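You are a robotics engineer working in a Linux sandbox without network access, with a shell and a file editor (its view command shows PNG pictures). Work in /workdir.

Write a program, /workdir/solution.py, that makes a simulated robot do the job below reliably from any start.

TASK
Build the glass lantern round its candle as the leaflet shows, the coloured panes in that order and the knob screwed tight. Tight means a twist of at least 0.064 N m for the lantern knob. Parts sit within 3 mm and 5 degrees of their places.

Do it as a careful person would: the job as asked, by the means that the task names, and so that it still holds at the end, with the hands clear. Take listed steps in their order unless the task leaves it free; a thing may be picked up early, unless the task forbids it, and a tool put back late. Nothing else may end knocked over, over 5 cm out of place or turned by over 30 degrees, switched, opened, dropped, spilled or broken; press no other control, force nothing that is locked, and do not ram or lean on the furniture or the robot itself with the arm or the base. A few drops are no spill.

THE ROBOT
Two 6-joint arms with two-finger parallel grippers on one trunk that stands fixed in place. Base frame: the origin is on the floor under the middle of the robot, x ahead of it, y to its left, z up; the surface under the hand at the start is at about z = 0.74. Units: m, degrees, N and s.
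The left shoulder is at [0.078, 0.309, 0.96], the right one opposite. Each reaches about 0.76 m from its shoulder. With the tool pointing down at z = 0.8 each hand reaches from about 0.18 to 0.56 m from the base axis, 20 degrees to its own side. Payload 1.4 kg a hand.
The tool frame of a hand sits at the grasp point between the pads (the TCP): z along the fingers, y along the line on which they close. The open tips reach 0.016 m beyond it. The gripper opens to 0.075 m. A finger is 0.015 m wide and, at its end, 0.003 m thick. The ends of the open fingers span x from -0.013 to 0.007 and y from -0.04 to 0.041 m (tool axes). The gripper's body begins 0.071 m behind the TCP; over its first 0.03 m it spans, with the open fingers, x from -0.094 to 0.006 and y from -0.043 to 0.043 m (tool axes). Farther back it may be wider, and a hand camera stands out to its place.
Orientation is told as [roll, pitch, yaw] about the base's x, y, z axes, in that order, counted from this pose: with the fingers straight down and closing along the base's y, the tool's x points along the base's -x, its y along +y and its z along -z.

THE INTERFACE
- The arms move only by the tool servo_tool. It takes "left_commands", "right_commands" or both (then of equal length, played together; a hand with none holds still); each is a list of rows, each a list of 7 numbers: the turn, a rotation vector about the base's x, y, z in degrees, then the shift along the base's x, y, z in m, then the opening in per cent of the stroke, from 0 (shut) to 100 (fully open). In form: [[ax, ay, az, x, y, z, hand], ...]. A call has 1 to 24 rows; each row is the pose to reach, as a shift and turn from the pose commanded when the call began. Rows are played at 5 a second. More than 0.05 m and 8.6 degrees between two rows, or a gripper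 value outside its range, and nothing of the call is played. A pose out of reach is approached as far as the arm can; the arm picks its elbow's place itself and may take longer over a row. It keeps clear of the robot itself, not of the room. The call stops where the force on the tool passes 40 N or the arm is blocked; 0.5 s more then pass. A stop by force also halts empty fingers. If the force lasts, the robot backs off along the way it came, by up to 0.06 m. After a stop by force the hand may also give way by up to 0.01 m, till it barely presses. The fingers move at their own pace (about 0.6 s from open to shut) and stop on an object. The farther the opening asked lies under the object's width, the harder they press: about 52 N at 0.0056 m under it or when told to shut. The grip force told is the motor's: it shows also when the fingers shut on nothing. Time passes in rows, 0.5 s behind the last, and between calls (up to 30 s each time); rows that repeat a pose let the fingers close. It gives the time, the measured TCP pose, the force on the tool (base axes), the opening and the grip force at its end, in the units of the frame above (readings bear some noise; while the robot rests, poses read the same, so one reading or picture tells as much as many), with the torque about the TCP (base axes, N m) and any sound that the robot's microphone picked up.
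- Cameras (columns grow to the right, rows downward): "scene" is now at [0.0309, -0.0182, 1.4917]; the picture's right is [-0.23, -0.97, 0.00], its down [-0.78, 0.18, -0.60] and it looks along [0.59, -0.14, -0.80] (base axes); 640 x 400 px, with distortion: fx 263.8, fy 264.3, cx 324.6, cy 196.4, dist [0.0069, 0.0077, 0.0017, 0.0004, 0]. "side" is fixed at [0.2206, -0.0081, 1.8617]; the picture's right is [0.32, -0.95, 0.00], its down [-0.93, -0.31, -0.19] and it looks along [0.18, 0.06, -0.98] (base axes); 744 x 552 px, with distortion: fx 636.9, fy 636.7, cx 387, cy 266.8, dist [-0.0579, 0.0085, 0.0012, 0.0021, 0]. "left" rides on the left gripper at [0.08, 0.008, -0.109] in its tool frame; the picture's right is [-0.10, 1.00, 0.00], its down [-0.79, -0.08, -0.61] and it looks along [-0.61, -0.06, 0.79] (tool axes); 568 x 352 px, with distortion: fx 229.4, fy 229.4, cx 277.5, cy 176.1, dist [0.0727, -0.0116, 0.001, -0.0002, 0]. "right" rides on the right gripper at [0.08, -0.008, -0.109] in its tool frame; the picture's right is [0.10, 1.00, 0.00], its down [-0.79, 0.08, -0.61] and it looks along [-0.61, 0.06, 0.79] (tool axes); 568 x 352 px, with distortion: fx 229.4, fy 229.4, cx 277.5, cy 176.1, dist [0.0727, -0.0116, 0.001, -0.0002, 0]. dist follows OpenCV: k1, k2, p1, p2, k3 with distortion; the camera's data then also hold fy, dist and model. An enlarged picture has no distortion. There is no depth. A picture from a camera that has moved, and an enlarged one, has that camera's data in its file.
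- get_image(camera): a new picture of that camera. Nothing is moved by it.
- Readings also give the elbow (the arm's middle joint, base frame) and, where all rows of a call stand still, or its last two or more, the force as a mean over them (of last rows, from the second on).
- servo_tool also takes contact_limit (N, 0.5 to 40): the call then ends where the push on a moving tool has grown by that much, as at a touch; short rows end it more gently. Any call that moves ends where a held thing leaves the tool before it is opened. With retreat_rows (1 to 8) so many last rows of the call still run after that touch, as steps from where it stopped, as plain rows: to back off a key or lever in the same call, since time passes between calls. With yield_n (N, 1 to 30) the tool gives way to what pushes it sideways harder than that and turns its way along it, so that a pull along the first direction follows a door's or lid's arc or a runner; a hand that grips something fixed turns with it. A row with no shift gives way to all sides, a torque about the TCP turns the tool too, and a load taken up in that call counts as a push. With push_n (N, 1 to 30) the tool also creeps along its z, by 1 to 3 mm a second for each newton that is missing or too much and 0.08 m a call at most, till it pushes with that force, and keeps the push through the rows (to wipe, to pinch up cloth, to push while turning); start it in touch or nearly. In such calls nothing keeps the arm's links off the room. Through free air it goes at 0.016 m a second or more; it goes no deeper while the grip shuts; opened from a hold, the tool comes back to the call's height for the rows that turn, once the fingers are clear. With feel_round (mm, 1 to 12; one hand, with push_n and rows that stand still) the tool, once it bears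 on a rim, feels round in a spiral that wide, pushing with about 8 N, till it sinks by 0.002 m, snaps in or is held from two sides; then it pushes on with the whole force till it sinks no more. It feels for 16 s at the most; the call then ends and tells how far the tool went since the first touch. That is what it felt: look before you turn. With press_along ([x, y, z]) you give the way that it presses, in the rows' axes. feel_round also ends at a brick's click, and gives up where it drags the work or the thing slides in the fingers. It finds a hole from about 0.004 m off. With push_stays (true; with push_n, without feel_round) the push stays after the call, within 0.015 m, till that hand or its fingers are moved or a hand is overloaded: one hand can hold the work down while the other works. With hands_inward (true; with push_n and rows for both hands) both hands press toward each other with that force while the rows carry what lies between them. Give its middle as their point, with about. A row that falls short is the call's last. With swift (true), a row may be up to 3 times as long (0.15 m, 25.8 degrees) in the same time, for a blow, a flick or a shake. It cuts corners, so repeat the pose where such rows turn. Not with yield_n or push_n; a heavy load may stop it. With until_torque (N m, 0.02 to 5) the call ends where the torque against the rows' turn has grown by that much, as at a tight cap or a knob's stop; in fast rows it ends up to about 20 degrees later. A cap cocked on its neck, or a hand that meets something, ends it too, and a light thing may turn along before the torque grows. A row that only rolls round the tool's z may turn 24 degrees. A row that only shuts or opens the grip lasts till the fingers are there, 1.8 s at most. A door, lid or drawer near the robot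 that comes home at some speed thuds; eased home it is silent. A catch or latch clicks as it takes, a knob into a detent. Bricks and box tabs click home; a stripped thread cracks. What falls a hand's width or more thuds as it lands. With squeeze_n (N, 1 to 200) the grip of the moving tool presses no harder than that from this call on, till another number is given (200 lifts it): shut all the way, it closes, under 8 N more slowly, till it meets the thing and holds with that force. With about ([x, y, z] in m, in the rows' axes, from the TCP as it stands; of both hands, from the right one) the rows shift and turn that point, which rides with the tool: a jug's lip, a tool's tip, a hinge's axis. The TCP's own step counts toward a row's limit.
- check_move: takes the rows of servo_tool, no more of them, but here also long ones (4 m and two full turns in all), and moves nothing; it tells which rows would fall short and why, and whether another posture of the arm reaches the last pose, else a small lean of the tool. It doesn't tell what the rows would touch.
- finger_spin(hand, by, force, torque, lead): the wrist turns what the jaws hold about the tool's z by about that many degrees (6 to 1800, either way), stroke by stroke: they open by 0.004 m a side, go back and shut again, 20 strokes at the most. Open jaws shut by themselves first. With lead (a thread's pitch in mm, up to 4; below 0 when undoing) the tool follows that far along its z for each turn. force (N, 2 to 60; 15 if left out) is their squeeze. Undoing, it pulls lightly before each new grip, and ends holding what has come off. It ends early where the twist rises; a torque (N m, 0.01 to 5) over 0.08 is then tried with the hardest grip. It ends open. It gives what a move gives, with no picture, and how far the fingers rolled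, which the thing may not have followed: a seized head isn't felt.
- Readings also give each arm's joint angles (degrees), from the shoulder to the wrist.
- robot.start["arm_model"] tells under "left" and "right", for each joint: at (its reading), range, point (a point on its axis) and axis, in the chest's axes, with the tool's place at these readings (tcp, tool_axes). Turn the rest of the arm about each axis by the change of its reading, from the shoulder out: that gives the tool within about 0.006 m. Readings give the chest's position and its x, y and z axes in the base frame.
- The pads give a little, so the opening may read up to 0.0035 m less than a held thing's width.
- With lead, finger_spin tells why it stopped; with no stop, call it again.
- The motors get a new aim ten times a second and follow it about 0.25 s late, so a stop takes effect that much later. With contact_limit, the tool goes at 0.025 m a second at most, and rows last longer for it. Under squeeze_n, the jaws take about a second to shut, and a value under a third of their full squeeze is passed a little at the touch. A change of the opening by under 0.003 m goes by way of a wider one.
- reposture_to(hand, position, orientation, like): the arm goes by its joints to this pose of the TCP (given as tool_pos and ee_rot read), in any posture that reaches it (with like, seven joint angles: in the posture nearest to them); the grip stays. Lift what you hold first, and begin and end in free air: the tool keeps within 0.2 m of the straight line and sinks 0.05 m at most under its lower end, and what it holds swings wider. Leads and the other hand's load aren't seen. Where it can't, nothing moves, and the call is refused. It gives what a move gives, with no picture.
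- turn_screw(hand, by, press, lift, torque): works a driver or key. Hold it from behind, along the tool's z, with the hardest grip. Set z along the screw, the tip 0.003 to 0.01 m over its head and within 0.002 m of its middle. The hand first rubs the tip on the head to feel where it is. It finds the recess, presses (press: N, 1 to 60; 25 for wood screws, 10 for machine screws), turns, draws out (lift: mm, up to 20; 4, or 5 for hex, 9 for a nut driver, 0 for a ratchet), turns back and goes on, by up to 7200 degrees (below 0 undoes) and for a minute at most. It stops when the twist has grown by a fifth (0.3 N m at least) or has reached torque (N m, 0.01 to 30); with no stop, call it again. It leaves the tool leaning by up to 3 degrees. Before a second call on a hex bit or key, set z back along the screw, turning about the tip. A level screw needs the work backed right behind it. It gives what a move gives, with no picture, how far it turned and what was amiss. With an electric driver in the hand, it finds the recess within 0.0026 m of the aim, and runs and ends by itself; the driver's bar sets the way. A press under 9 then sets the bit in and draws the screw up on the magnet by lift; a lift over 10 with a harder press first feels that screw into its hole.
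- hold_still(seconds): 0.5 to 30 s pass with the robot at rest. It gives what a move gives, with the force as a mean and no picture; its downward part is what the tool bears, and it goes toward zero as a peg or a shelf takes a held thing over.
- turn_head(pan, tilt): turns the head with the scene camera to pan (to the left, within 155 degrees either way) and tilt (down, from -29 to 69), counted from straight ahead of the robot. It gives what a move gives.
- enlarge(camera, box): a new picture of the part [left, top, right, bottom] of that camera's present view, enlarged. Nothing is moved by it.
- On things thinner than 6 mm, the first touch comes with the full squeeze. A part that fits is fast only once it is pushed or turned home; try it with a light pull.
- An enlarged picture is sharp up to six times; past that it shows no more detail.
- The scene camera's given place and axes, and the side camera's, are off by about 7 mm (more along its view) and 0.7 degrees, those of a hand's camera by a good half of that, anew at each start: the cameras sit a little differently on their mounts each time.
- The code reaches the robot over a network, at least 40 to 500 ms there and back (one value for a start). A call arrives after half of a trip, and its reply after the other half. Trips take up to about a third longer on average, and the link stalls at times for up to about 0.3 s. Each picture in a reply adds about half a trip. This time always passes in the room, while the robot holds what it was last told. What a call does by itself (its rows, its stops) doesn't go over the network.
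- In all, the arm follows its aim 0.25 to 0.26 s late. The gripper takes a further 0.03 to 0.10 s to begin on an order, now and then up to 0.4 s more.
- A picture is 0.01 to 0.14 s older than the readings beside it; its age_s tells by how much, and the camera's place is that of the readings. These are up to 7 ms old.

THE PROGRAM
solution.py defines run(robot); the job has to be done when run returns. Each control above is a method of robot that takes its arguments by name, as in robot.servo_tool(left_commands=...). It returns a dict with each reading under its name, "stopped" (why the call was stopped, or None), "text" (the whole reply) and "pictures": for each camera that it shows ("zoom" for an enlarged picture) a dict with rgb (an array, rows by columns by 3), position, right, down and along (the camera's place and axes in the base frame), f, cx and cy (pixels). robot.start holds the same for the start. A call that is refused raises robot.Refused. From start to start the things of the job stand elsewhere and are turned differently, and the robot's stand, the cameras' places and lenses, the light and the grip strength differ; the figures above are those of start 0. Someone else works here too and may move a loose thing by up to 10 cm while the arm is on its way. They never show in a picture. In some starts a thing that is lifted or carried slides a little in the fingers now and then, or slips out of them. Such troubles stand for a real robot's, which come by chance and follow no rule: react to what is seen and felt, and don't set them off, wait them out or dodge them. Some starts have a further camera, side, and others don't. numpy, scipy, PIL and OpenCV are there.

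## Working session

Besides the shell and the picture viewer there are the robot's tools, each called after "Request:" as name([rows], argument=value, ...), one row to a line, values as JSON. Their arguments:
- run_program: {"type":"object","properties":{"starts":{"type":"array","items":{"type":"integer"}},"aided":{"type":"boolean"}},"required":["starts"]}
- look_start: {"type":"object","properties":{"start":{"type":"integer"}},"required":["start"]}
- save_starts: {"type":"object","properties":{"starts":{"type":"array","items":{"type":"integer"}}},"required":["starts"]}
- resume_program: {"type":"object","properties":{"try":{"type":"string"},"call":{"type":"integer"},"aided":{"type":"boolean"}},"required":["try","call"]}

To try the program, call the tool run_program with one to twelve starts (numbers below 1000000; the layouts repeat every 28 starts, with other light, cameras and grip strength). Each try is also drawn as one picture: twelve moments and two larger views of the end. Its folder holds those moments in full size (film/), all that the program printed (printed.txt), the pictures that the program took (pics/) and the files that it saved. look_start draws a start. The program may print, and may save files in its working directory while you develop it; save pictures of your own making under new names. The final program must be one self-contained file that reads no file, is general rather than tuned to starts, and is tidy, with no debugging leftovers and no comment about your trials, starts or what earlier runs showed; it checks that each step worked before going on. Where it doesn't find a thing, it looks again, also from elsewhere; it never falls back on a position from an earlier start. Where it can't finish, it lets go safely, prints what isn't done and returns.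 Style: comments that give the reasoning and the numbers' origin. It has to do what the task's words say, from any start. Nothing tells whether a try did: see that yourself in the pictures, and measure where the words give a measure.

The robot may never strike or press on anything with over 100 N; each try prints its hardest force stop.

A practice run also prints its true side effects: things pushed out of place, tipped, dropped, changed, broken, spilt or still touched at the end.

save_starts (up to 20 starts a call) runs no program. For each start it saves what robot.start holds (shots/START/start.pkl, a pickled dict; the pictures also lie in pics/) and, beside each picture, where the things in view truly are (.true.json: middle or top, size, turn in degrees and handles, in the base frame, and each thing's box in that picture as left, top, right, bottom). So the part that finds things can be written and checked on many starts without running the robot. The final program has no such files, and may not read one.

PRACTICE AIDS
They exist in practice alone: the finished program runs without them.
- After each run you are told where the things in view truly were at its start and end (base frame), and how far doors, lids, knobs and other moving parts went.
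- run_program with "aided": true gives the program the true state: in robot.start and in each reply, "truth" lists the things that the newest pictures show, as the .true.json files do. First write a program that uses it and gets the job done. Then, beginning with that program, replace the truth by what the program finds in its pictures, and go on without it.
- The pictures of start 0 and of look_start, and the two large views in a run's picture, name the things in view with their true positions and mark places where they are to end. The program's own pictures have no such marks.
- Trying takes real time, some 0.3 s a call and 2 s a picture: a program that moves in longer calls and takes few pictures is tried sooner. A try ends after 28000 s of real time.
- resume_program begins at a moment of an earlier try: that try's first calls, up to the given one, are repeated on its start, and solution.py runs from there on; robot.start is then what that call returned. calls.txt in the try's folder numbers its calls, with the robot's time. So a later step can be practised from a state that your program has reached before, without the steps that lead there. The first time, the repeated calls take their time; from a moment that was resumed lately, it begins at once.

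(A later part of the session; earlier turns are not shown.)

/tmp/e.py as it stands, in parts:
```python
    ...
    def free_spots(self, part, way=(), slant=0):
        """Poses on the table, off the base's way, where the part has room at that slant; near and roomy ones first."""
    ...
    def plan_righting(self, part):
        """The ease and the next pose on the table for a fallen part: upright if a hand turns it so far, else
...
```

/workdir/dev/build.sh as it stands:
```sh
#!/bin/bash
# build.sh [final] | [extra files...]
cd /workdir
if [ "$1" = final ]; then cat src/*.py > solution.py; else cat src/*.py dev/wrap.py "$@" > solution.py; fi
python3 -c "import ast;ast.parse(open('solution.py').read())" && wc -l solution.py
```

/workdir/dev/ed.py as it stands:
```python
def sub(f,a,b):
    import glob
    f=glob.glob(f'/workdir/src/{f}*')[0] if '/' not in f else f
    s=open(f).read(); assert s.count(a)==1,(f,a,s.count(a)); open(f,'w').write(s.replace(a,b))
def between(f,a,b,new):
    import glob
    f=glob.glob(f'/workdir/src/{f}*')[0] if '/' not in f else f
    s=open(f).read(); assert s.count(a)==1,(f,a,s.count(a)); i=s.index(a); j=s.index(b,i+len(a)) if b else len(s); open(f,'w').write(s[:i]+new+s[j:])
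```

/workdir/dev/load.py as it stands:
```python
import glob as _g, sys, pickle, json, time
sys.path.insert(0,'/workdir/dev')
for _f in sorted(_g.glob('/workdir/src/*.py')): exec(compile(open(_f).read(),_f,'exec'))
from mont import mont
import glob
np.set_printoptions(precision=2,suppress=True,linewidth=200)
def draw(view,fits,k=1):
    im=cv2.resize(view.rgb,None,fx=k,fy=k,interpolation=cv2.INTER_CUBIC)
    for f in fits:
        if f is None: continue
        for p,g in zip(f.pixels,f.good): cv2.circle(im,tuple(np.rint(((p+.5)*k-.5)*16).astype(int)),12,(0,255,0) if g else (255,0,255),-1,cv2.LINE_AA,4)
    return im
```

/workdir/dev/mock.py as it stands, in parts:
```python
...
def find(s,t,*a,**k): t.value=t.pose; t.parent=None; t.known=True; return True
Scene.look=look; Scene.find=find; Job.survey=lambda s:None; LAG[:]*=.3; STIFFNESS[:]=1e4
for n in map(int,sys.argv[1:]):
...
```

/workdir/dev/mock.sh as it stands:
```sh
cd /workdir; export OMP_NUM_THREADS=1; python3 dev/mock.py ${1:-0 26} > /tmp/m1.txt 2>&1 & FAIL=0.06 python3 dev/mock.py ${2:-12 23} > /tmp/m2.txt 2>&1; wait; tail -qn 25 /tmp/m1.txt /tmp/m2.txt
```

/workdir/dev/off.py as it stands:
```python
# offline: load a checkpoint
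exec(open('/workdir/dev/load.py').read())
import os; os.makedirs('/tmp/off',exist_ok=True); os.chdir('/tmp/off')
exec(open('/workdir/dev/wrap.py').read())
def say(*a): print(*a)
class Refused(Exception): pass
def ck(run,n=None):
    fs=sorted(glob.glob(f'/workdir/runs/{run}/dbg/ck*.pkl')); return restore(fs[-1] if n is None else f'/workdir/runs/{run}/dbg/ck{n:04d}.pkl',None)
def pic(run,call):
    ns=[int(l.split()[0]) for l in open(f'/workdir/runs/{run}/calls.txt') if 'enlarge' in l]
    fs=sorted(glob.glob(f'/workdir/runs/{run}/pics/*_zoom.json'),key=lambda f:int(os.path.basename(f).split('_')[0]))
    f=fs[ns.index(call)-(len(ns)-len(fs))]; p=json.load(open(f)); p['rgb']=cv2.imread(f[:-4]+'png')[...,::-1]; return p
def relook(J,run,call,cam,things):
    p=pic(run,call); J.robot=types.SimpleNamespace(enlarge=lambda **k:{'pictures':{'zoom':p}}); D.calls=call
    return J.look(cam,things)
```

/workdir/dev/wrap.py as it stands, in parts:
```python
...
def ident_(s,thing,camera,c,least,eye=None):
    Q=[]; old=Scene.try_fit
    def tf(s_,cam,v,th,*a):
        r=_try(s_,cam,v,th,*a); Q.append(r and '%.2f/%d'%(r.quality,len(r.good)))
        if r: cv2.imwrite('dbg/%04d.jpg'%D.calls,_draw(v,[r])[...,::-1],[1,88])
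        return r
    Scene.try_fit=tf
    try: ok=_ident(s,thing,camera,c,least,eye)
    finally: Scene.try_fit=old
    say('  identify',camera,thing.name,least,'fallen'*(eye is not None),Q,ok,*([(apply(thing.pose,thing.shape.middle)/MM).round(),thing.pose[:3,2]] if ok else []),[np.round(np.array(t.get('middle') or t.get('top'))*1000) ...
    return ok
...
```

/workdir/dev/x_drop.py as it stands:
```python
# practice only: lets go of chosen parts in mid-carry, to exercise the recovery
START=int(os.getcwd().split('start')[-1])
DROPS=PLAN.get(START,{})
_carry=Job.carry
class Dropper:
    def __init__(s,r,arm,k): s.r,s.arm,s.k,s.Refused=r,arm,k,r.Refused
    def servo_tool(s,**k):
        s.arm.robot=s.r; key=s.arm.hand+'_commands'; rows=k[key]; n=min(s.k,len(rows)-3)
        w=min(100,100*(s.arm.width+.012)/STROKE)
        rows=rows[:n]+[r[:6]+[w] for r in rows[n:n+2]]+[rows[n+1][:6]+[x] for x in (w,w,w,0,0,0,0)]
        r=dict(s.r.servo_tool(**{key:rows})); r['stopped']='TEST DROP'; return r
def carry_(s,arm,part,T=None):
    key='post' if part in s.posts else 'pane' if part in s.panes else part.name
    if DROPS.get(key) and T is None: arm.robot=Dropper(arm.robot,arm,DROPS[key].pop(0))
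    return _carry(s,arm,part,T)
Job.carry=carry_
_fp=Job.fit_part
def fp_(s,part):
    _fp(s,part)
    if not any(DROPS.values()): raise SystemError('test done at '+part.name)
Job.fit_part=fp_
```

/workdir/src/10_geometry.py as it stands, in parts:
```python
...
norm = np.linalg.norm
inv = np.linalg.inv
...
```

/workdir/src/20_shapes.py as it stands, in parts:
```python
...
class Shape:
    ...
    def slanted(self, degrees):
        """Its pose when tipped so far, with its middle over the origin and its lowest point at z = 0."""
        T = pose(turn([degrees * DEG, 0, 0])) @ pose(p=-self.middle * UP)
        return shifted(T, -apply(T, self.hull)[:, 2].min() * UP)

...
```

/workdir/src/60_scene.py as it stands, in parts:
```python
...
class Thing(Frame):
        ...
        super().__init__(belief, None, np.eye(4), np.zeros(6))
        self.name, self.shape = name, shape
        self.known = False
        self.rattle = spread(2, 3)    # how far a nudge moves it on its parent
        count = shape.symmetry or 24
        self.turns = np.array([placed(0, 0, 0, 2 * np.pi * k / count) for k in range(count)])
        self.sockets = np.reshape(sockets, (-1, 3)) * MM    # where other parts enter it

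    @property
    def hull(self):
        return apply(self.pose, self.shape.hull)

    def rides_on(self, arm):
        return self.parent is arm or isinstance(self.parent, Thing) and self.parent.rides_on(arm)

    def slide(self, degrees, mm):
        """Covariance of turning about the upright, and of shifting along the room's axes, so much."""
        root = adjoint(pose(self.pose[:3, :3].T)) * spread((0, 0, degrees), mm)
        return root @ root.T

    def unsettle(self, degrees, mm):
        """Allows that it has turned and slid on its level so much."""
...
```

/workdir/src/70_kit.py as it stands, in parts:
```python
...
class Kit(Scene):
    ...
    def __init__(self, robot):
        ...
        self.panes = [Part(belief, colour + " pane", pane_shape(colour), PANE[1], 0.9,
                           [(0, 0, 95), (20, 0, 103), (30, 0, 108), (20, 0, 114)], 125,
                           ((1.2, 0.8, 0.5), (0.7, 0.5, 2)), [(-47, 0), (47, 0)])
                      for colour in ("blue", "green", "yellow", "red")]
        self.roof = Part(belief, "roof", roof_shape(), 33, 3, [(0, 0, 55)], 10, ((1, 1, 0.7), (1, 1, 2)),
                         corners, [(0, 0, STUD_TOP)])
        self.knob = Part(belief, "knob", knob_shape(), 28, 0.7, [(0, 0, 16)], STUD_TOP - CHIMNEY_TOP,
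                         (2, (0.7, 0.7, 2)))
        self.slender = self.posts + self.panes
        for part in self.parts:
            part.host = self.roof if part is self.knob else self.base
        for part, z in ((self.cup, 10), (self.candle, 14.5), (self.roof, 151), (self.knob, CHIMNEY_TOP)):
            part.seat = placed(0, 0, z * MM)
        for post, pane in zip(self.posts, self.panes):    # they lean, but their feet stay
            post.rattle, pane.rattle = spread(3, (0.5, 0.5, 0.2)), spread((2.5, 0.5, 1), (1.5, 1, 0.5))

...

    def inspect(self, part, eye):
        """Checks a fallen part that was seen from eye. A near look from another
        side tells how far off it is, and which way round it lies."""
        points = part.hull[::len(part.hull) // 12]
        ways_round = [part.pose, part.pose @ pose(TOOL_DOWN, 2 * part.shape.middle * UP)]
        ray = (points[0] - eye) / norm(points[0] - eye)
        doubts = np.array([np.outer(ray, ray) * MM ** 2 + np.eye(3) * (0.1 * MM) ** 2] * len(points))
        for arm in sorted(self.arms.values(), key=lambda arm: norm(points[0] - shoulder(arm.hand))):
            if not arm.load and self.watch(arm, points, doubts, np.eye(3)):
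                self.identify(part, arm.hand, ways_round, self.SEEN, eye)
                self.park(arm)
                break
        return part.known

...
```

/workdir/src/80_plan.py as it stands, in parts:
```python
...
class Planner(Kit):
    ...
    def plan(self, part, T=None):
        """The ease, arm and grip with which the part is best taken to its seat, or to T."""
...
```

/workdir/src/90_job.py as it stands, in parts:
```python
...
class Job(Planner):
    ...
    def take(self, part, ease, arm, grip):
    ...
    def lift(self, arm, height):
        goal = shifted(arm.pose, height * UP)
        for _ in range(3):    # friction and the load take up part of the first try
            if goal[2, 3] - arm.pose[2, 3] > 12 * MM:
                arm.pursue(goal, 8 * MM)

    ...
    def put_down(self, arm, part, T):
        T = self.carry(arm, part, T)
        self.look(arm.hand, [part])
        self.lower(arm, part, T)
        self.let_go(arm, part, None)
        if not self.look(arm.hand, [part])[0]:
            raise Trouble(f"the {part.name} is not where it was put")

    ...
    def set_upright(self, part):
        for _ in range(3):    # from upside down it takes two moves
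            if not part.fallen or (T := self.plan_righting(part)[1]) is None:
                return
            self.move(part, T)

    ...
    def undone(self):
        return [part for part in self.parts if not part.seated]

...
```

```bash
cd /workdir; sed -i "s/t.get('middle') or t.get('top')/t.get('centre',[0,0,0])/" dev/wrap.py; cat > /tmp/r3.py <<'E'
exec(open('/workdir/dev/off.py').read())
rng=np.random.default_rng(int(sys.argv[1]))
for run in sys.argv[2:]:
    L=open(f'/workdir/runs/{run}/log.txt').read().split('\n')
    for nm in ('cup','candle','post','knob'):
        n=[int(l.split()[0]) for l in L if 'CHECKPOINT fit_part '+nm in l][-1]
        for slant in (90,180) if nm in('cup','knob') else (90,):
            J=ck(run,n); part=J.undone[0]
            S=J.free_spots(part,slant=90); T=S[rng.integers(min(len(S),2000))]@inv(part.shape.slanted(90))@part.shape.slanted(slant)
            part.parent,part.value=None,T; t=time.time(); out=[]
            for _ in range(3):
                if not part.fallen: break
                e,T2=Planner.plan_righting(J,part); out.append((round(float(e),2),None if T2 is None else round(float(T2[2,2]))))
                if T2 is None: break
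                part.value=T2
            print(run,nm,slant,len(S),T[:2,3].round(2),out,'%.2f'%J.plan(part)[0],'%.0fs'%(time.time()-t),flush=True)
E
export OMP_NUM_THREADS=1; (timeout 500 python3 /tmp/r3.py 0 032_start130 032_start131 > /tmp/a.txt 2>&1 &  timeout 500 python3 /tmp/r3.py 1 032_start132 032_start133 > /tmp/b.txt 2>&1; wait); cat /tmp/a.txt /tmp/b.txt
```

```text
032_start130 cup 90 1404 [ 0.54 -0.15] [(0.64, 1)] 0.58 1s
032_start130 cup 180 1404 [ 0.45 -0.06] [(0.33, 0), (0.54, 1)] 0.58 5s
032_start130 candle 90 1283 [0.39 0.04] [(0.72, 0), (1.0, 1)] 1.00 4s
032_start130 post 90 768 [0.39 0.02] [(0.68, 0), (0.75, 1)] 0.79 2s
032_start130 knob 90 3161 [ 0.54 -0.15] [(0.45, 1)] 0.80 1s
032_start130 knob 180 3161 [ 0.43 -0.12] [(0.19, 0), (0.4, 0), (0.45, 1)] 0.80 10s
032_start131 cup 90 1546 [ 0.28 -0.09] [(0.71, 0), (0.79, 1)] 0.58 9s
032_start131 cup 180 1546 [ 0.27 -0.12] [(0.0, None)] -0.00 6s
032_start131 candle 90 1316 [ 0.25 -0.38] [(1.0, 1)] 1.00 2s
032_start131 post 90 668 [ 0.59 -0.29] [(0.43, 0), (0.48, 1)] 0.91 3s
032_start131 knob 90 3896 [ 0.54 -0.35] [(0.4, 0), (0.45, 1)] 0.83 2s
032_start131 knob 180 3896 [ 0.27 -0.12] [(0.0, None)] -0.00 11s
032_start132 cup 90 1168 [ 0.33 -0.04] [(0.85, 1)] 0.66 1s
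032_start132 cup 180 1168 [ 0.33 -0.06] [(0.38, 0), (0.57, 1)] 0.66 3s
032_start132 candle 90 889 [ 0.41 -0.24] [(0.59, 1)] 0.99 1s
032_start132 post 90 471 [ 0.41 -0.22] [(0.65, 0), (0.72, 1)] 0.80 1s
032_start132 knob 90 3037 [0.36 0.09] [(0.45, 1)] 0.82 1s
032_start132 knob 180 3037 [ 0.39 -0.04] [(0.19, 0), (0.4, 0), (0.45, 1)] 0.82 22s
032_start133 cup 90 1204 [ 0.4  -0.01] [(0.39, 1)] 0.48 1s
032_start133 cup 180 1204 [0.41 0.14] [(0.0, None)] -0.00 7s
032_start133 candle 90 1332 [ 0.38 -0.34] [(0.9, 0), (1.0, 1)] 1.00 4s
032_start133 post 90 837 [ 0.46 -0.22] [(0.49, 1)] 0.90 2s
032_start133 knob 90 3268 [ 0.52 -0.29] [(0.28, 0), (0.45, 1)] 0.77 11s
032_start133 knob 180 3268 [ 0.49 -0.26] [(0.16, 0), (0.4, 0), (0.45, 1)] 0.77 11s
```

```bash
cd /workdir; cat > /tmp/e.py <<'E'
exec(open('/workdir/dev/ed.py').read())
sub('70','''        self.slender = self.posts + self.panes
''','')
sub('70','''    def inspect(self''','''    @property
    def slender(self):
        """The parts that stand only in a holder."""
        return self.posts + self.panes

    def inspect(self''')
sub('/workdir/dev/x_drop.py','''    _fp(s,part)
''','''    if DROPS.get('knob') and not part.held:
        k=s.knob; s.set_upright(k); T=next(T for T in s.free_spots(k) if norm((T-k.pose)[:2,3])>.12 and s.plan(k,T)[0]>.4)
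        arm=s.take(k,*s.plan(k,T)); s.lift(arm,.12); arm.robot=Dropper(arm.robot,arm,DROPS['knob'].pop(0)); s.put_down(arm,k,T)
    _fp(s,part)
''')
E
python3 /tmp/e.py; bash dev/mock.sh 0 12
cat > /tmp/x_plan.py <<'E'
PLAN={0:{'post':[5]},2:{'post':[8]},4:{'post':[11]},6:{'cup':[12,11]},8:{'cup':[11,8]},10:{'candle':[7,10,13]},12:{'candle':[12,9]},14:{'post':[3,6]},1:{'knob':[3,5,4]},3:{'knob':[4,3,5]}}
E
bash dev/build.sh /tmp/x_plan.py dev/x_drop.py
```

```text
The lantern is built and its knob is tight.
0 calls 254 t 764 cpu 41
At the cup: the base does not follow the hand.
At the green pane: the green pane is not where it was.
> locate green pane
> locate knob
  File "/workdir/src/90_job.py", line 380, in locate
  File "/workdir/src/60_scene.py", line 226, in identify
  File "/workdir/src/60_scene.py", line 166, in picture
AttributeError: 'R' object has no attribute 'enlarge'
12 calls 166 t 486 cpu 17
2423 solution.py
```

```bash
cd /workdir; sed -i 's/Scene.find=find;/Scene.find=Scene.identify=find;/' dev/mock.py; bash dev/mock.sh 26 12
```

```text
The lantern is built and its knob is tight.
26 calls 244 t 753 cpu 26
At the cup: the base does not follow the hand.
At the green pane: the green pane is not where it was.
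At the roof: the roof is not where it was.
At the roof: the roof is not where it was.
At the knob: the knob is not where it was.
The lantern is built and its knob is tight.
12 calls 301 t 907 cpu 30
```

Request:
run_program(starts=[0,1,2,3,4,6,8,10,12,14], aided=true)

```text
start 0: the program ran to its end; ended at 666 s after 468 calls; force stops 0; side effects: none; picture: runs/034_start0/film.png
truly, at the start (base frame, m): lantern base middle [0.542, -0.06, 0.753], turned -97.0 degrees; grooved post middle [0.377, 0.224, 0.824], turned -99.0 degrees; grooved post middle [0.368, 0.17, 0.824], turned -99.0 degrees; grooved post middle [0.36, 0.117, 0.824], turned -99.0 degrees; grooved post middle [0.351, 0.064, 0.824], turned -99.0 degrees; red glass pane middle [0.558, 0.123, 0.809], turned 4.0 degrees; yellow glass pane middle [0.553, 0.203, 0.809], turned 4.0 degrees; green glass pane middle [0.561, 0.081, 0.809], turned 4.0 degrees; blue glass pane middle [0.556, 0.161, 0.809], turned 4.0 degrees; brass candle cup middle [0.352, -0.295, 0.756], turned 34.0 degrees; cream pillar candle middle [0.4, -0.121, 0.778], turned 85.0 degrees; lantern roof middle [0.505, -0.306, 0.776], turned -71.0 degrees; lantern knob middle [0.449, -0.185, 0.754], turned 88.0 degrees; red centring cap middle [0.524, 0.55, 0.747], turned -90.0 degrees; blue centring cap middle [0.524, 0.635, 0.747], turned -90.0 degrees; post holder middle [0.364, 0.144, 0.752], turned -99.0 degrees
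truly, at the end (base frame, m): lantern base middle [0.386, -0.06, 0.753], turned -93.0 degrees; grooved post middle [0.377, 0.225, 0.824], turned -99.0 degrees; grooved post middle [0.368, 0.171, 0.824], turned -99.0 degrees; grooved post middle [0.36, 0.118, 0.824], turned -99.0 degrees; grooved post middle [0.398, 0.027, 0.75], turned -91.0 degrees; red glass pane middle [0.558, 0.123, 0.809], turned 4.0 degrees; yellow glass pane middle [0.553, 0.203, 0.809], turned 4.0 degrees; green glass pane middle [0.561, 0.081, 0.809], turned 4.0 degrees; blue glass pane middle [0.556, 0.161, 0.809], turned 4.0 degrees; brass candle cup middle [0.385, -0.06, 0.766], turned 87.0 degrees; cream pillar candle middle [0.386, -0.059, 0.793], turned 98.0 degrees; lantern roof middle [0.505, -0.306, 0.776], turned -71.0 degrees; lantern knob middle [0.449, -0.185, 0.754], turned 88.0 degrees; pink face cloth middle [0.43, -0.589, 0.757], its own corners [[0.424, -0.498, 0.743], [0.391, -0.613, 0.743], [0.5, -0.617, 0.753], [0.522, -0.501, 0.743]], 42% lying open; purple votive candle middle [0.374, -0.74, 0.774], turned -90.0 degrees; purple votive candle middle [0.374, -0.815, 0.774], turned -90.0 degrees
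At the cup: the right arm stopped in row 7 (right hand): the held thing left the tool; the commanded pose is now the measured one.
At the post 1: the right arm TEST DROP.
At the post 1: neither hand can take the post 1 to its place.
At the post 1: neither hand can take the post 1 to its place.
At the post 1: neither hand can take the post 1 to its place.
At the post 1: neither hand can take the post 1 to its place.
At the post 1: neither hand can take the post 1 to its place.
At the post 1: neither hand can take the post 1 to its place.
At the post 1: neither hand can take the post 1 to its place.
At the post 1: neither hand can take the post 1 to its place.
At the post 1: neither hand can take the post 1 to its place.
Giving up: the post 1 could not be fitted.
Not fitted: post 1, post 4, post 2, post 3, blue pane, green pane, yellow pane, red pane, roof, knob.

start 1: the program ran to its end; ended at 267 s after 168 calls; force stops 0; side effects: none; picture: runs/034_start1/film.png
truly, at the start (base frame, m): lantern base middle [0.423, -0.025, 0.753], turned 12.0 degrees; grooved post middle [0.386, 0.303, 0.824], turned -92.0 degrees; grooved post middle [0.384, 0.249, 0.824], turned -92.0 degrees; grooved post middle [0.382, 0.195, 0.824], turned -92.0 degrees; grooved post middle [0.38, 0.141, 0.824], turned -92.0 degrees; red glass pane middle [0.53, 0.206, 0.809], turned -11.0 degrees; yellow glass pane middle [0.546, 0.285, 0.809], turned -11.0 degrees; green glass pane middle [0.522, 0.165, 0.809], turned -11.0 degrees; blue glass pane middle [0.538, 0.243, 0.809], turned -11.0 degrees; brass candle cup middle [0.368, -0.228, 0.756], turned 92.0 degrees; cream pillar candle middle [0.567, 0.069, 0.778], turned 85.0 degrees; lantern roof middle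 [0.508, -0.274, 0.776], turned 23.0 degrees; lantern knob middle [0.371, -0.153, 0.754], turned -124.0 degrees; post holder middle [0.383, 0.222, 0.752], turned -92.0 degrees; red centring cap middle [0.524, 0.65, 0.747], turned -90.0 degrees; pane holder middle [0.534, 0.225, 0.754], turned -101.0 degrees
truly, at the end (base frame, m): lantern base middle [0.394, 0.04, 0.753], turned 2.0 degrees; grooved post middle [0.386, 0.303, 0.824], turned -92.0 degrees; grooved post middle [0.384, 0.249, 0.824], turned -92.0 degrees; grooved post middle [0.382, 0.195, 0.824], turned -92.0 degrees; grooved post middle [0.38, 0.141, 0.824], turned -92.0 degrees; red glass pane middle [0.53, 0.206, 0.809], turned -11.0 degrees; yellow glass pane middle [0.546, 0.285, 0.809], turned -11.0 degrees; green glass pane middle [0.522, 0.165, 0.809], turned -11.0 degrees; blue glass pane middle [0.538, 0.243, 0.809], turned -11.0 degrees; brass candle cup middle [0.394, 0.04, 0.766], turned 37.0 degrees; cream pillar candle middle [0.567, 0.069, 0.778], turned 85.0 degrees; lantern roof middle [0.508, -0.274, 0.776], turned 23.0 degrees; lantern knob middle [0.471, -0.131, 0.754], turned -106.0 degrees; post holder middle [0.383, 0.222, 0.752], turned -92.0 degrees; pane holder middle [0.534, 0.225, 0.754], turned -101.0 degrees; leaflet middle [0.821, -0.015, 0.873], turned -91.0 degrees
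At the cup: the right arm TEST DROP.
At the cup: the right arm TEST DROP.
At the cup: the right arm TEST DROP.
CRASH .py", line 2222, in persist
    self.fit_part(part)
    ~~~~~~~~~~~~~^^^^^^
  File "solution.py", line 2422, in fp_
    if not any(DROPS.values()): raise SystemError('test done at '+part.name)
                                ^^^^^^^^^^^^^^^^^^^^^^^^^^^^^^^^^^^^^^^^^^^^
SystemError: test done at cup

start 2: the program ran to its end; ended at 455 s after 284 calls; force stops 0; side effects: none; picture: runs/034_start2/film.png
truly, at the start (base frame, m): lantern base middle [0.544, 0.037, 0.753], turned -9.0 degrees; grooved post middle [0.345, 0.352, 0.824], turned -86.0 degrees; grooved post middle [0.348, 0.298, 0.824], turned -86.0 degrees; grooved post middle [0.352, 0.244, 0.824], turned -86.0 degrees; grooved post middle [0.355, 0.19, 0.824], turned -86.0 degrees; red glass pane middle [0.603, 0.263, 0.809], turned 38.0 degrees; yellow glass pane middle [0.554, 0.327, 0.809], turned 38.0 degrees; green glass pane middle [0.629, 0.23, 0.809], turned 38.0 degrees; blue glass pane middle [0.58, 0.293, 0.809], turned 38.0 degrees; brass candle cup middle [0.384, -0.154, 0.756], turned -13.0 degrees; cream pillar candle middle [0.395, 0.058, 0.778], turned -21.0 degrees; lantern roof middle [0.584, -0.167, 0.776], turned 100.0 degrees; lantern knob middle [0.451, -0.145, 0.754], turned -30.0 degrees; post holder middle [0.35, 0.271, 0.752], turned -86.0 degrees; red centring cap middle [0.524, 0.7, 0.747], turned -90.0 degrees
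truly, at the end (base frame, m): lantern base middle [0.413, 0.073, 0.753], turned 3.0 degrees; grooved post middle [0.472, 0.021, 0.826], turned 3.0 degrees; grooved post middle [0.347, 0.298, 0.824], turned -86.0 degrees; grooved post middle [0.351, 0.244, 0.824], turned -86.0 degrees; grooved post middle [0.355, 0.19, 0.824], turned -86.0 degrees; red glass pane middle [0.603, 0.263, 0.809], turned 38.0 degrees; yellow glass pane middle [0.554, 0.327, 0.809], turned 38.0 degrees; green glass pane middle [0.629, 0.23, 0.809], turned 38.0 degrees; blue glass pane middle [0.58, 0.293, 0.809], turned 38.0 degrees; brass candle cup middle [0.414, 0.074, 0.766], turned 18.0 degrees; cream pillar candle middle [0.414, 0.073, 0.793], turned -10.0 degrees; lantern roof middle [0.584, -0.167, 0.776], turned 100.0 degrees; lantern knob middle [0.451, -0.145, 0.754], turned -30.0 degrees; post holder middle [0.349, 0.271, 0.752], turned -86.0 degrees; pane holder middle [0.592, 0.278, 0.754], turned -52.0 degrees; pink face cloth middle [0.43, -0.438, 0.757], its own corners [[0.424, -0.348, 0.743], [0.392, -0.463, 0.743], [0.5, -0.467, 0.753], [0.522, -0.351, 0.743]], 42% lying open
At the cup: out of the right arm's reach.
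At the post 1: the left arm TEST DROP.
CRASH ", line 2222, in persist
    self.fit_part(part)
    ~~~~~~~~~~~~~^^^^^^
  File "solution.py", line 2422, in fp_
    if not any(DROPS.values()): raise SystemError('test done at '+part.name)
                                ^^^^^^^^^^^^^^^^^^^^^^^^^^^^^^^^^^^^^^^^^^^^
SystemError: test done at post 1

start 3: the program ran to its end; ended at 312 s after 256 calls; force stops 0; side effects: none; picture: runs/034_start3/film.png
truly, at the start (base frame, m): lantern base middle [0.4, -0.035, 0.753], turned -80.0 degrees; grooved post middle [0.309, 0.279, 0.824], turned -80.0 degrees; grooved post middle [0.319, 0.226, 0.824], turned -80.0 degrees; grooved post middle [0.329, 0.173, 0.824], turned -80.0 degrees; grooved post middle [0.338, 0.119, 0.824], turned -80.0 degrees; red glass pane middle [0.509, 0.188, 0.809], turned 38.0 degrees; yellow glass pane middle [0.46, 0.251, 0.809], turned 38.0 degrees; green glass pane middle [0.535, 0.155, 0.809], turned 38.0 degrees; blue glass pane middle [0.486, 0.218, 0.809], turned 38.0 degrees; brass candle cup middle [0.252, -0.06, 0.756], turned -13.0 degrees; cream pillar candle middle [0.257, 0.049, 0.778], turned -114.0 degrees; lantern roof middle [0.534, -0.22, 0.776], turned 92.0 degrees; lantern knob middle [0.401, -0.178, 0.754], turned -121.0 degrees; red centring cap middle [0.424, 0.65, 0.747], turned -90.0 degrees; post holder middle [0.324, 0.199, 0.752], turned -80.0 degrees; green centring cap middle [0.504, 0.65, 0.747], turned -90.0 degrees
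truly, at the end (base frame, m): lantern base middle [0.4, -0.035, 0.753], turned -80.0 degrees; grooved post middle [0.309, 0.279, 0.824], turned -80.0 degrees; grooved post middle [0.319, 0.226, 0.824], turned -80.0 degrees; grooved post middle [0.329, 0.173, 0.824], turned -80.0 degrees; grooved post middle [0.338, 0.119, 0.824], turned -80.0 degrees; red glass pane middle [0.509, 0.188, 0.809], turned 38.0 degrees; yellow glass pane middle [0.46, 0.251, 0.809], turned 38.0 degrees; green glass pane middle [0.535, 0.155, 0.809], turned 38.0 degrees; blue glass pane middle [0.486, 0.218, 0.809], turned 38.0 degrees; brass candle cup middle [0.252, -0.06, 0.756], turned -13.0 degrees; cream pillar candle middle [0.257, 0.049, 0.778], turned -114.0 degrees; lantern roof middle [0.534, -0.22, 0.776], turned 92.0 degrees; lantern knob middle [0.296, -0.272, 0.753], turned -53.0 degrees; purple votive candle middle [0.274, -0.64, 0.774], turned -90.0 degrees; pink face cloth middle [0.33, -0.489, 0.757], its own corners [[0.324, -0.398, 0.743], [0.291, -0.513, 0.743], [0.4, -0.517, 0.753], [0.422, -0.401, 0.743]], 42% lying open; purple votive candle middle [0.274, -0.715, 0.774], turned -90.0 degrees
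At the cup: the right arm TEST DROP.
At the cup: the right arm TEST DROP.
At the cup: the knob is not where it was.
CRASH ~^^^^^^
  File "solution.py", line 2419, in fp_
    k=s.knob; s.set_upright(k); T=next(T for T in s.free_spots(k) if norm((T-k.pose)[:2,3])>.12 and s.plan(k,T)[0]>.4)
                                  ~~~~^^^^^^^^^^^^^^^^^^^^^^^^^^^^^^^^^^^^^^^^^^^^^^^^^^^^^^^^^^^^^^^^^^^^^^^^^^^^^^^^
StopIteration

start 4: the program ran to its end; ended at 962 s after 612 calls; force stops 0; side effects: none; picture: runs/034_start4/film.png
truly, at the start (base frame, m): lantern base middle [0.484, 0.106, 0.753], turned -96.0 degrees; grooved post middle [0.332, 0.376, 0.824], turned -92.0 degrees; grooved post middle [0.33, 0.322, 0.824], turned -92.0 degrees; grooved post middle [0.329, 0.268, 0.824], turned -92.0 degrees; grooved post middle [0.327, 0.214, 0.824], turned -92.0 degrees; red glass pane middle [0.485, 0.277, 0.809], turned -5.0 degrees; yellow glass pane middle [0.492, 0.357, 0.809], turned -5.0 degrees; green glass pane middle [0.481, 0.236, 0.809], turned -5.0 degrees; blue glass pane middle [0.488, 0.315, 0.809], turned -5.0 degrees; brass candle cup middle [0.35, 0.145, 0.756], turned 173.0 degrees; cream pillar candle middle [0.325, -0.222, 0.778], turned -162.0 degrees; lantern roof middle [0.513, -0.113, 0.776], turned 19.0 degrees; lantern knob middle [0.319, -0.155, 0.754], turned -167.0 degrees; post holder middle [0.33, 0.295, 0.752], turned -92.0 degrees; pane holder middle [0.487, 0.296, 0.754], turned -95.0 degrees
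truly, at the end (base frame, m): lantern base middle [0.399, 0.047, 0.753], turned -72.0 degrees; grooved post middle [0.555, 0.252, 0.774], turned -83.0 degrees; grooved post middle [0.323, 0.311, 0.824], turned -92.0 degrees; grooved post middle [0.321, 0.258, 0.824], turned -92.0 degrees; grooved post middle [0.469, 0.01, 0.831], turned -162.0 degrees; red glass pane middle [0.485, 0.279, 0.809], turned -5.0 degrees; yellow glass pane middle [0.492, 0.357, 0.809], turned -5.0 degrees; green glass pane middle [0.481, 0.233, 0.809], turned -5.0 degrees; blue glass pane middle [0.488, 0.315, 0.809], turned -5.0 degrees; brass candle cup middle [0.399, 0.048, 0.766], turned -114.0 degrees; cream pillar candle middle [0.4, 0.048, 0.793], turned -135.0 degrees; lantern roof middle [0.513, -0.113, 0.776], turned 19.0 degrees; lantern knob middle [0.319, -0.155, 0.754], turned -167.0 degrees; pane holder middle [0.487, 0.296, 0.754], turned -95.0 degrees; post holder middle [0.322, 0.284, 0.752], turned -92.0 degrees; leaflet middle [0.77, 0.007, 0.873], turned -85.0 degrees
At the post 1: the left arm TEST DROP.
At the post 1: neither hand can take the post 1 to its place.
At the post 1: neither hand can take the post 1 to its place.
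At the post 1: neither hand can take the post 1 to its place.
At the post 1: neither hand can take the post 1 to its place.
At the post 1: something has been moved.
At the post 1: neither hand can take the post 1 to its place.
At the post 1: neither hand can take the post 1 to its place.
CRASH ", line 2222, in persist
    self.fit_part(part)
    ~~~~~~~~~~~~~^^^^^^
  File "solution.py", line 2422, in fp_
    if not any(DROPS.values()): raise SystemError('test done at '+part.name)
                                ^^^^^^^^^^^^^^^^^^^^^^^^^^^^^^^^^^^^^^^^^^^^
SystemError: test done at post 1

start 6: the program ran to its end; ended at 299 s after 209 calls; force stops 0; side effects: none; picture: runs/034_start6/film.png
truly, at the start (base frame, m): lantern base middle [0.445, 0.04, 0.753], turned 117.0 degrees; grooved post middle [0.374, 0.336, 0.824], turned -123.0 degrees; grooved post middle [0.345, 0.29, 0.824], turned -123.0 degrees; grooved post middle [0.315, 0.245, 0.824], turned -123.0 degrees; grooved post middle [0.285, 0.2, 0.824], turned -123.0 degrees; red glass pane middle [0.509, 0.244, 0.809], turned -3.0 degrees; yellow glass pane middle [0.513, 0.324, 0.809], turned -3.0 degrees; green glass pane middle [0.506, 0.202, 0.809], turned -3.0 degrees; blue glass pane middle [0.511, 0.282, 0.809], turned -3.0 degrees; brass candle cup middle [0.339, -0.153, 0.756], turned -6.0 degrees; cream pillar candle middle [0.287, 0.02, 0.778], turned 79.0 degrees; lantern roof middle [0.506, -0.188, 0.776], turned -49.0 degrees; lantern knob middle [0.278, -0.191, 0.754], turned 31.0 degrees; post holder middle [0.33, 0.268, 0.752], turned -123.0 degrees; pane holder middle [0.51, 0.263, 0.754], turned -93.0 degrees; pink face cloth middle [0.33, -0.439,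 0.757], its own corners [[0.324, -0.348, 0.743], [0.291, -0.463, 0.743], [0.4, -0.467, 0.753], [0.422, -0.351, 0.743]], 42% lying open
truly, at the end (base frame, m): lantern base middle [0.357, 0.097, 0.753], turned 119.0 degrees; grooved post middle [0.374, 0.336, 0.824], turned -123.0 degrees; grooved post middle [0.345, 0.29, 0.824], turned -123.0 degrees; grooved post middle [0.315, 0.245, 0.824], turned -123.0 degrees; grooved post middle [0.285, 0.2, 0.824], turned -123.0 degrees; red glass pane middle [0.509, 0.244, 0.809], turned -3.0 degrees; yellow glass pane middle [0.513, 0.324, 0.809], turned -3.0 degrees; green glass pane middle [0.506, 0.202, 0.809], turned -3.0 degrees; blue glass pane middle [0.511, 0.282, 0.809], turned -3.0 degrees; brass candle cup middle [0.356, 0.099, 0.766], turned -166.0 degrees; cream pillar candle middle [0.357, 0.099, 0.793], turned 124.0 degrees; lantern roof middle [0.506, -0.188, 0.776], turned -49.0 degrees; lantern knob middle [0.278, -0.191, 0.754], turned 31.0 degrees; post holder middle [0.33, 0.268, 0.752], turned -123.0 degrees; pane holder middle [0.51, 0.263, 0.754], turned -93.0 degrees; purple votive candle middle [0.274, -0.59, 0.774], turned -90.0 degrees
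At the cup: the right arm TEST DROP.
At the cup: the left arm TEST DROP.
CRASH ", line 2222, in persist
    self.fit_part(part)
    ~~~~~~~~~~~~~^^^^^^
  File "solution.py", line 2422, in fp_
    if not any(DROPS.values()): raise SystemError('test done at '+part.name)
                                ^^^^^^^^^^^^^^^^^^^^^^^^^^^^^^^^^^^^^^^^^^^^
SystemError: test done at candle

start 8: the program ran to its end; ended at 616 s after 293 calls; force stops 0; side effects: none; picture: runs/034_start8/film.png
truly, at the start (base frame, m): lantern base middle [0.586, -0.139, 0.753], turned 107.0 degrees; grooved post middle [0.356, 0.193, 0.824], turned -74.0 degrees; grooved post middle [0.371, 0.141, 0.824], turned -74.0 degrees; grooved post middle [0.386, 0.089, 0.824], turned -74.0 degrees; grooved post middle [0.4, 0.037, 0.824], turned -74.0 degrees; red glass pane middle [0.575, 0.092, 0.809], turned 30.0 degrees; yellow glass pane middle [0.535, 0.161, 0.809], turned 30.0 degrees; green glass pane middle [0.596, 0.056, 0.809], turned 30.0 degrees; blue glass pane middle [0.556, 0.125, 0.809], turned 30.0 degrees; brass candle cup middle [0.364, -0.253, 0.756], turned 52.0 degrees; cream pillar candle middle [0.421, -0.1, 0.778], turned -101.0 degrees; lantern roof middle [0.59, -0.328, 0.776], turned 86.0 degrees; lantern knob middle [0.411, -0.354, 0.754], turned 132.0 degrees; red centring cap middle [0.524, 0.55, 0.747], turned -90.0 degrees; post holder middle [0.378, 0.115, 0.752], turned -74.0 degrees; blue centring cap middle [0.524, 0.635, 0.747], turned -90.0 degrees
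truly, at the end (base frame, m): lantern base middle [0.398, -0.143, 0.753], turned 164.0 degrees; grooved post middle [0.356, 0.193, 0.824], turned -74.0 degrees; grooved post middle [0.371, 0.141, 0.824], turned -74.0 degrees; grooved post middle [0.386, 0.089, 0.824], turned -74.0 degrees; grooved post middle [0.4, 0.037, 0.824], turned -74.0 degrees; red glass pane middle [0.575, 0.092, 0.809], turned 30.0 degrees; yellow glass pane middle [0.535, 0.161, 0.809], turned 30.0 degrees; green glass pane middle [0.596, 0.056, 0.809], turned 30.0 degrees; blue glass pane middle [0.556, 0.125, 0.809], turned 30.0 degrees; brass candle cup middle [0.398, -0.144, 0.766], turned 179.0 degrees; cream pillar candle middle [0.481, 0.046, 0.778], turned -26.0 degrees; lantern roof middle [0.59, -0.328, 0.776], turned 86.0 degrees; lantern knob middle [0.411, -0.354, 0.754], turned 132.0 degrees; post holder middle [0.378, 0.115, 0.752], turned -74.0 degrees; pane holder middle [0.565, 0.109, 0.754], turned -60.0 degrees; red centring cap middle [0.524, 0.55, 0.747], turned -90.0 degrees
At the cup: the right arm TEST DROP.
At the cup: the right arm TEST DROP.
CRASH .py", line 2222, in persist
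    self.fit_part(part)
    ~~~~~~~~~~~~~^^^^^^
  File "solution.py", line 2422, in fp_
    if not any(DROPS.values()): raise SystemError('test done at '+part.name)
                                ^^^^^^^^^^^^^^^^^^^^^^^^^^^^^^^^^^^^^^^^^^^^
SystemError: test done at cup

start 10: the program ran to its end; ended at 2493 s after 1498 calls; force stops 0; side effects: lantern pane yellow is still touched; picture: runs/034_start10/film.png
truly, at the start (base frame, m): lantern base middle [0.546, 0.054, 0.753], turned 63.0 degrees; grooved post middle [0.389, 0.251, 0.824], turned -94.0 degrees; grooved post middle [0.385, 0.198, 0.824], turned -94.0 degrees; grooved post middle [0.381, 0.144, 0.824], turned -94.0 degrees; grooved post middle [0.377, 0.09, 0.824], turned -94.0 degrees; red glass pane middle [0.614, 0.26, 0.809], turned -18.0 degrees; yellow glass pane middle [0.638, 0.335, 0.809], turned -18.0 degrees; green glass pane middle [0.601, 0.22, 0.809], turned -18.0 degrees; blue glass pane middle [0.625, 0.296, 0.809], turned -18.0 degrees; brass candle cup middle [0.376, -0.214, 0.756], turned -29.0 degrees; cream pillar candle middle [0.403, 0.006, 0.778], turned -107.0 degrees; lantern roof middle [0.532, -0.16, 0.776], turned 67.0 degrees; lantern knob middle [0.343, -0.079, 0.754], turned 144.0 degrees; post holder middle [0.383, 0.171, 0.752], turned -94.0 degrees; red centring cap middle [0.524, 0.7, 0.747], turned -90.0 degrees
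truly, at the end (base frame, m): lantern base middle [0.519, 0.084, 0.753], turned 109.0 degrees; grooved post middle [0.554, 0.154, 0.826], turned -71.0 degrees; grooved post middle [0.45, 0.119, 0.826], turned -161.0 degrees; grooved post middle [0.485, 0.014, 0.826], turned -161.0 degrees; grooved post middle [0.589, 0.049, 0.826], turned -161.0 degrees; red glass pane middle [0.603, 0.257, 0.809], turned -18.0 degrees; yellow glass pane middle [0.167, 0.499, 1.032], turned 59.0 degrees; green glass pane middle [0.501, 0.136, 0.827], turned 19.0 degrees; blue glass pane middle [0.468, 0.066, 0.827], turned -71.0 degrees; brass candle cup middle [0.518, 0.084, 0.766], turned -56.0 degrees; cream pillar candle middle [0.548, 0.055, 0.785], turned -40.0 degrees; lantern roof middle [0.532, -0.16, 0.776], turned 67.0 degrees; lantern knob middle [0.343, -0.079, 0.754], turned 144.0 degrees; purple votive candle middle [0.374, -0.59, 0.774], turned -90.0 degrees; purple votive candle middle [0.374, -0.665, 0.774], turned -90.0 degrees; pink face cloth middle [0.43, -0.438, 0.757], its own corners [[0.424, -0.348, 0.743], [0.392, -0.463, 0.743], [0.5, -0.467, 0.753], [0.522, -0.351, 0.743]], 42% lying open
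At the candle: the left arm TEST DROP.
At the candle: the left arm TEST DROP.
At the yellow pane: the yellow pane jams.
At the yellow pane: the yellow pane jams.
At the yellow pane: the yellow pane does not go in.
At the yellow pane: the yellow pane jams.
At the yellow pane: the yellow pane does not go in.
At the yellow pane: the yellow pane jams.
At the yellow pane: the yellow pane does not go in.
At the yellow pane: the yellow pane jams.
At the yellow pane: the yellow pane does not go in.
At the yellow pane: the yellow pane jams.
Giving up: the yellow pane could not be fitted.
Not fitted: yellow pane, red pane, roof, knob.

start 12: the program ran to its end; ended at 563 s after 366 calls; force stops 0; side effects: none; picture: runs/034_start12/film.png
truly, at the start (base frame, m): lantern base middle [0.538, 0.148, 0.753], turned -81.0 degrees; grooved post middle [0.303, 0.34, 0.824], turned -93.0 degrees; grooved post middle [0.3, 0.286, 0.824], turned -93.0 degrees; grooved post middle [0.298, 0.233, 0.824], turned -93.0 degrees; grooved post middle [0.295, 0.179, 0.824], turned -93.0 degrees; red glass pane middle [0.474, 0.341, 0.809], turned 3.0 degrees; yellow glass pane middle [0.469, 0.42, 0.809], turned 3.0 degrees; green glass pane middle [0.476, 0.299, 0.809], turned 3.0 degrees; blue glass pane middle [0.472, 0.378, 0.809], turned 3.0 degrees; brass candle cup middle [0.336, -0.09, 0.756], turned 71.0 degrees; cream pillar candle middle [0.401, 0.018, 0.778], turned -80.0 degrees; lantern roof middle [0.56, -0.048, 0.776], turned -89.0 degrees; lantern knob middle [0.578, -0.164, 0.754], turned -174.0 degrees; post holder middle [0.299, 0.259, 0.752], turned -93.0 degrees; pane holder middle [0.473, 0.36, 0.754], turned -87.0 degrees; pink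 face cloth middle [0.38, -0.388, 0.757], its own corners [[0.374, -0.298, 0.743], [0.342, -0.413, 0.743], [0.45, -0.417, 0.753], [0.472, -0.301, 0.743]], 42% lying open
truly, at the end (base frame, m): lantern base middle [0.439, 0.155, 0.753], turned -70.0 degrees; grooved post middle [0.303, 0.34, 0.824], turned -93.0 degrees; grooved post middle [0.3, 0.286, 0.824], turned -93.0 degrees; grooved post middle [0.298, 0.233, 0.824], turned -93.0 degrees; grooved post middle [0.295, 0.179, 0.824], turned -93.0 degrees; red glass pane middle [0.474, 0.341, 0.809], turned 3.0 degrees; yellow glass pane middle [0.469, 0.42, 0.809], turned 3.0 degrees; green glass pane middle [0.476, 0.299, 0.809], turned 3.0 degrees; blue glass pane middle [0.472, 0.378, 0.809], turned 3.0 degrees; brass candle cup middle [0.438, 0.155, 0.766], turned 167.0 degrees; cream pillar candle middle [0.439, 0.154, 0.793], turned -20.0 degrees; lantern roof middle [0.56, -0.048, 0.776], turned -89.0 degrees; lantern knob middle [0.578, -0.164, 0.754], turned -174.0 degrees; post holder middle [0.299, 0.259, 0.752], turned -93.0 degrees; pane holder middle [0.473, 0.36, 0.754], turned -87.0 degrees; purple votive candle middle [0.324, -0.54, 0.774], turned -90.0 degrees
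At the candle: the left arm TEST DROP.
At the candle: the left arm TEST DROP.
CRASH ", line 2222, in persist
    self.fit_part(part)
    ~~~~~~~~~~~~~^^^^^^
  File "solution.py", line 2422, in fp_
    if not any(DROPS.values()): raise SystemError('test done at '+part.name)
                                ^^^^^^^^^^^^^^^^^^^^^^^^^^^^^^^^^^^^^^^^^^^^
SystemError: test done at candle

start 14: the program ran to its end; ended at 1103 s after 893 calls; force stops 0; side effects: none; picture: runs/034_start14/film.png
truly, at the start (base frame, m): lantern base middle [0.561, -0.029, 0.753], turned -168.0 degrees; grooved post middle [0.396, 0.265, 0.824], turned -89.0 degrees; grooved post middle [0.397, 0.211, 0.824], turned -89.0 degrees; grooved post middle [0.398, 0.157, 0.824], turned -89.0 degrees; grooved post middle [0.399, 0.103, 0.824], turned -89.0 degrees; red glass pane middle [0.53, 0.183, 0.809], turned 10.0 degrees; yellow glass pane middle [0.516, 0.262, 0.809], turned 10.0 degrees; green glass pane middle [0.538, 0.142, 0.809], turned 10.0 degrees; blue glass pane middle [0.524, 0.22, 0.809], turned 10.0 degrees; brass candle cup middle [0.346, 0.029, 0.756], turned -151.0 degrees; cream pillar candle middle [0.372, -0.04, 0.778], turned 96.0 degrees; lantern roof middle [0.449, -0.232, 0.776], turned 118.0 degrees; lantern knob middle [0.295, -0.167, 0.754], turned 15.0 degrees; red centring cap middle [0.474, 0.6, 0.747], turned -90.0 degrees; post holder middle [0.398, 0.184, 0.752], turned -89.0 degrees; blue centring cap middle [0.474, 0.685, 0.747], turned -90.0 degrees
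truly, at the end (base frame, m): lantern base middle [0.344, -0.016, 0.753], turned -179.0 degrees; grooved post middle [0.433, 0.271, 0.75], turned 16.0 degrees; grooved post middle [0.396, 0.211, 0.824], turned -88.0 degrees; grooved post middle [0.397, 0.157, 0.824], turned -88.0 degrees; grooved post middle [0.399, 0.103, 0.824], turned -88.0 degrees; red glass pane middle [0.53, 0.183, 0.809], turned 10.0 degrees; yellow glass pane middle [0.516, 0.262, 0.809], turned 10.0 degrees; green glass pane middle [0.538, 0.142, 0.809], turned 10.0 degrees; blue glass pane middle [0.524, 0.22, 0.809], turned 10.0 degrees; brass candle cup middle [0.343, -0.016, 0.766], turned -141.0 degrees; cream pillar candle middle [0.344, -0.015, 0.793], turned 117.0 degrees; lantern roof middle [0.449, -0.232, 0.776], turned 118.0 degrees; lantern knob middle [0.295, -0.167, 0.754], turned 15.0 degrees; purple votive candle middle [0.324, -0.69, 0.774], turned -90.0 degrees; pink face cloth middle [0.38, -0.539, 0.757], its own corners [[0.374, -0.448, 0.743], [0.341, -0.563, 0.743], [0.45, -0.567, 0.753], [0.472, -0.451, 0.743]], 42% lying open; purple votive candle middle [0.324, -0.765, 0.774], turned -90.0 degrees
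At the post 1: the left arm TEST DROP.
At the post 1: neither hand can take the post 1 to its place.
At the post 1: something has been moved.
At the post 1: neither hand can take the post 1 to its place.
At the post 1: the post 1 is not to be seen.
At the post 1: something has been moved.
At the post 1: something has been moved.
At the post 1: the post 1 is not to be seen.
At the post 1: the post 1 is not to be seen.
At the post 1: something has been moved.
Giving up: the post 1 could not be fitted.
Not fitted: post 1, post 2, post 4, post 3, blue pane, green pane, yellow pane, red pane, roof, knob.
```

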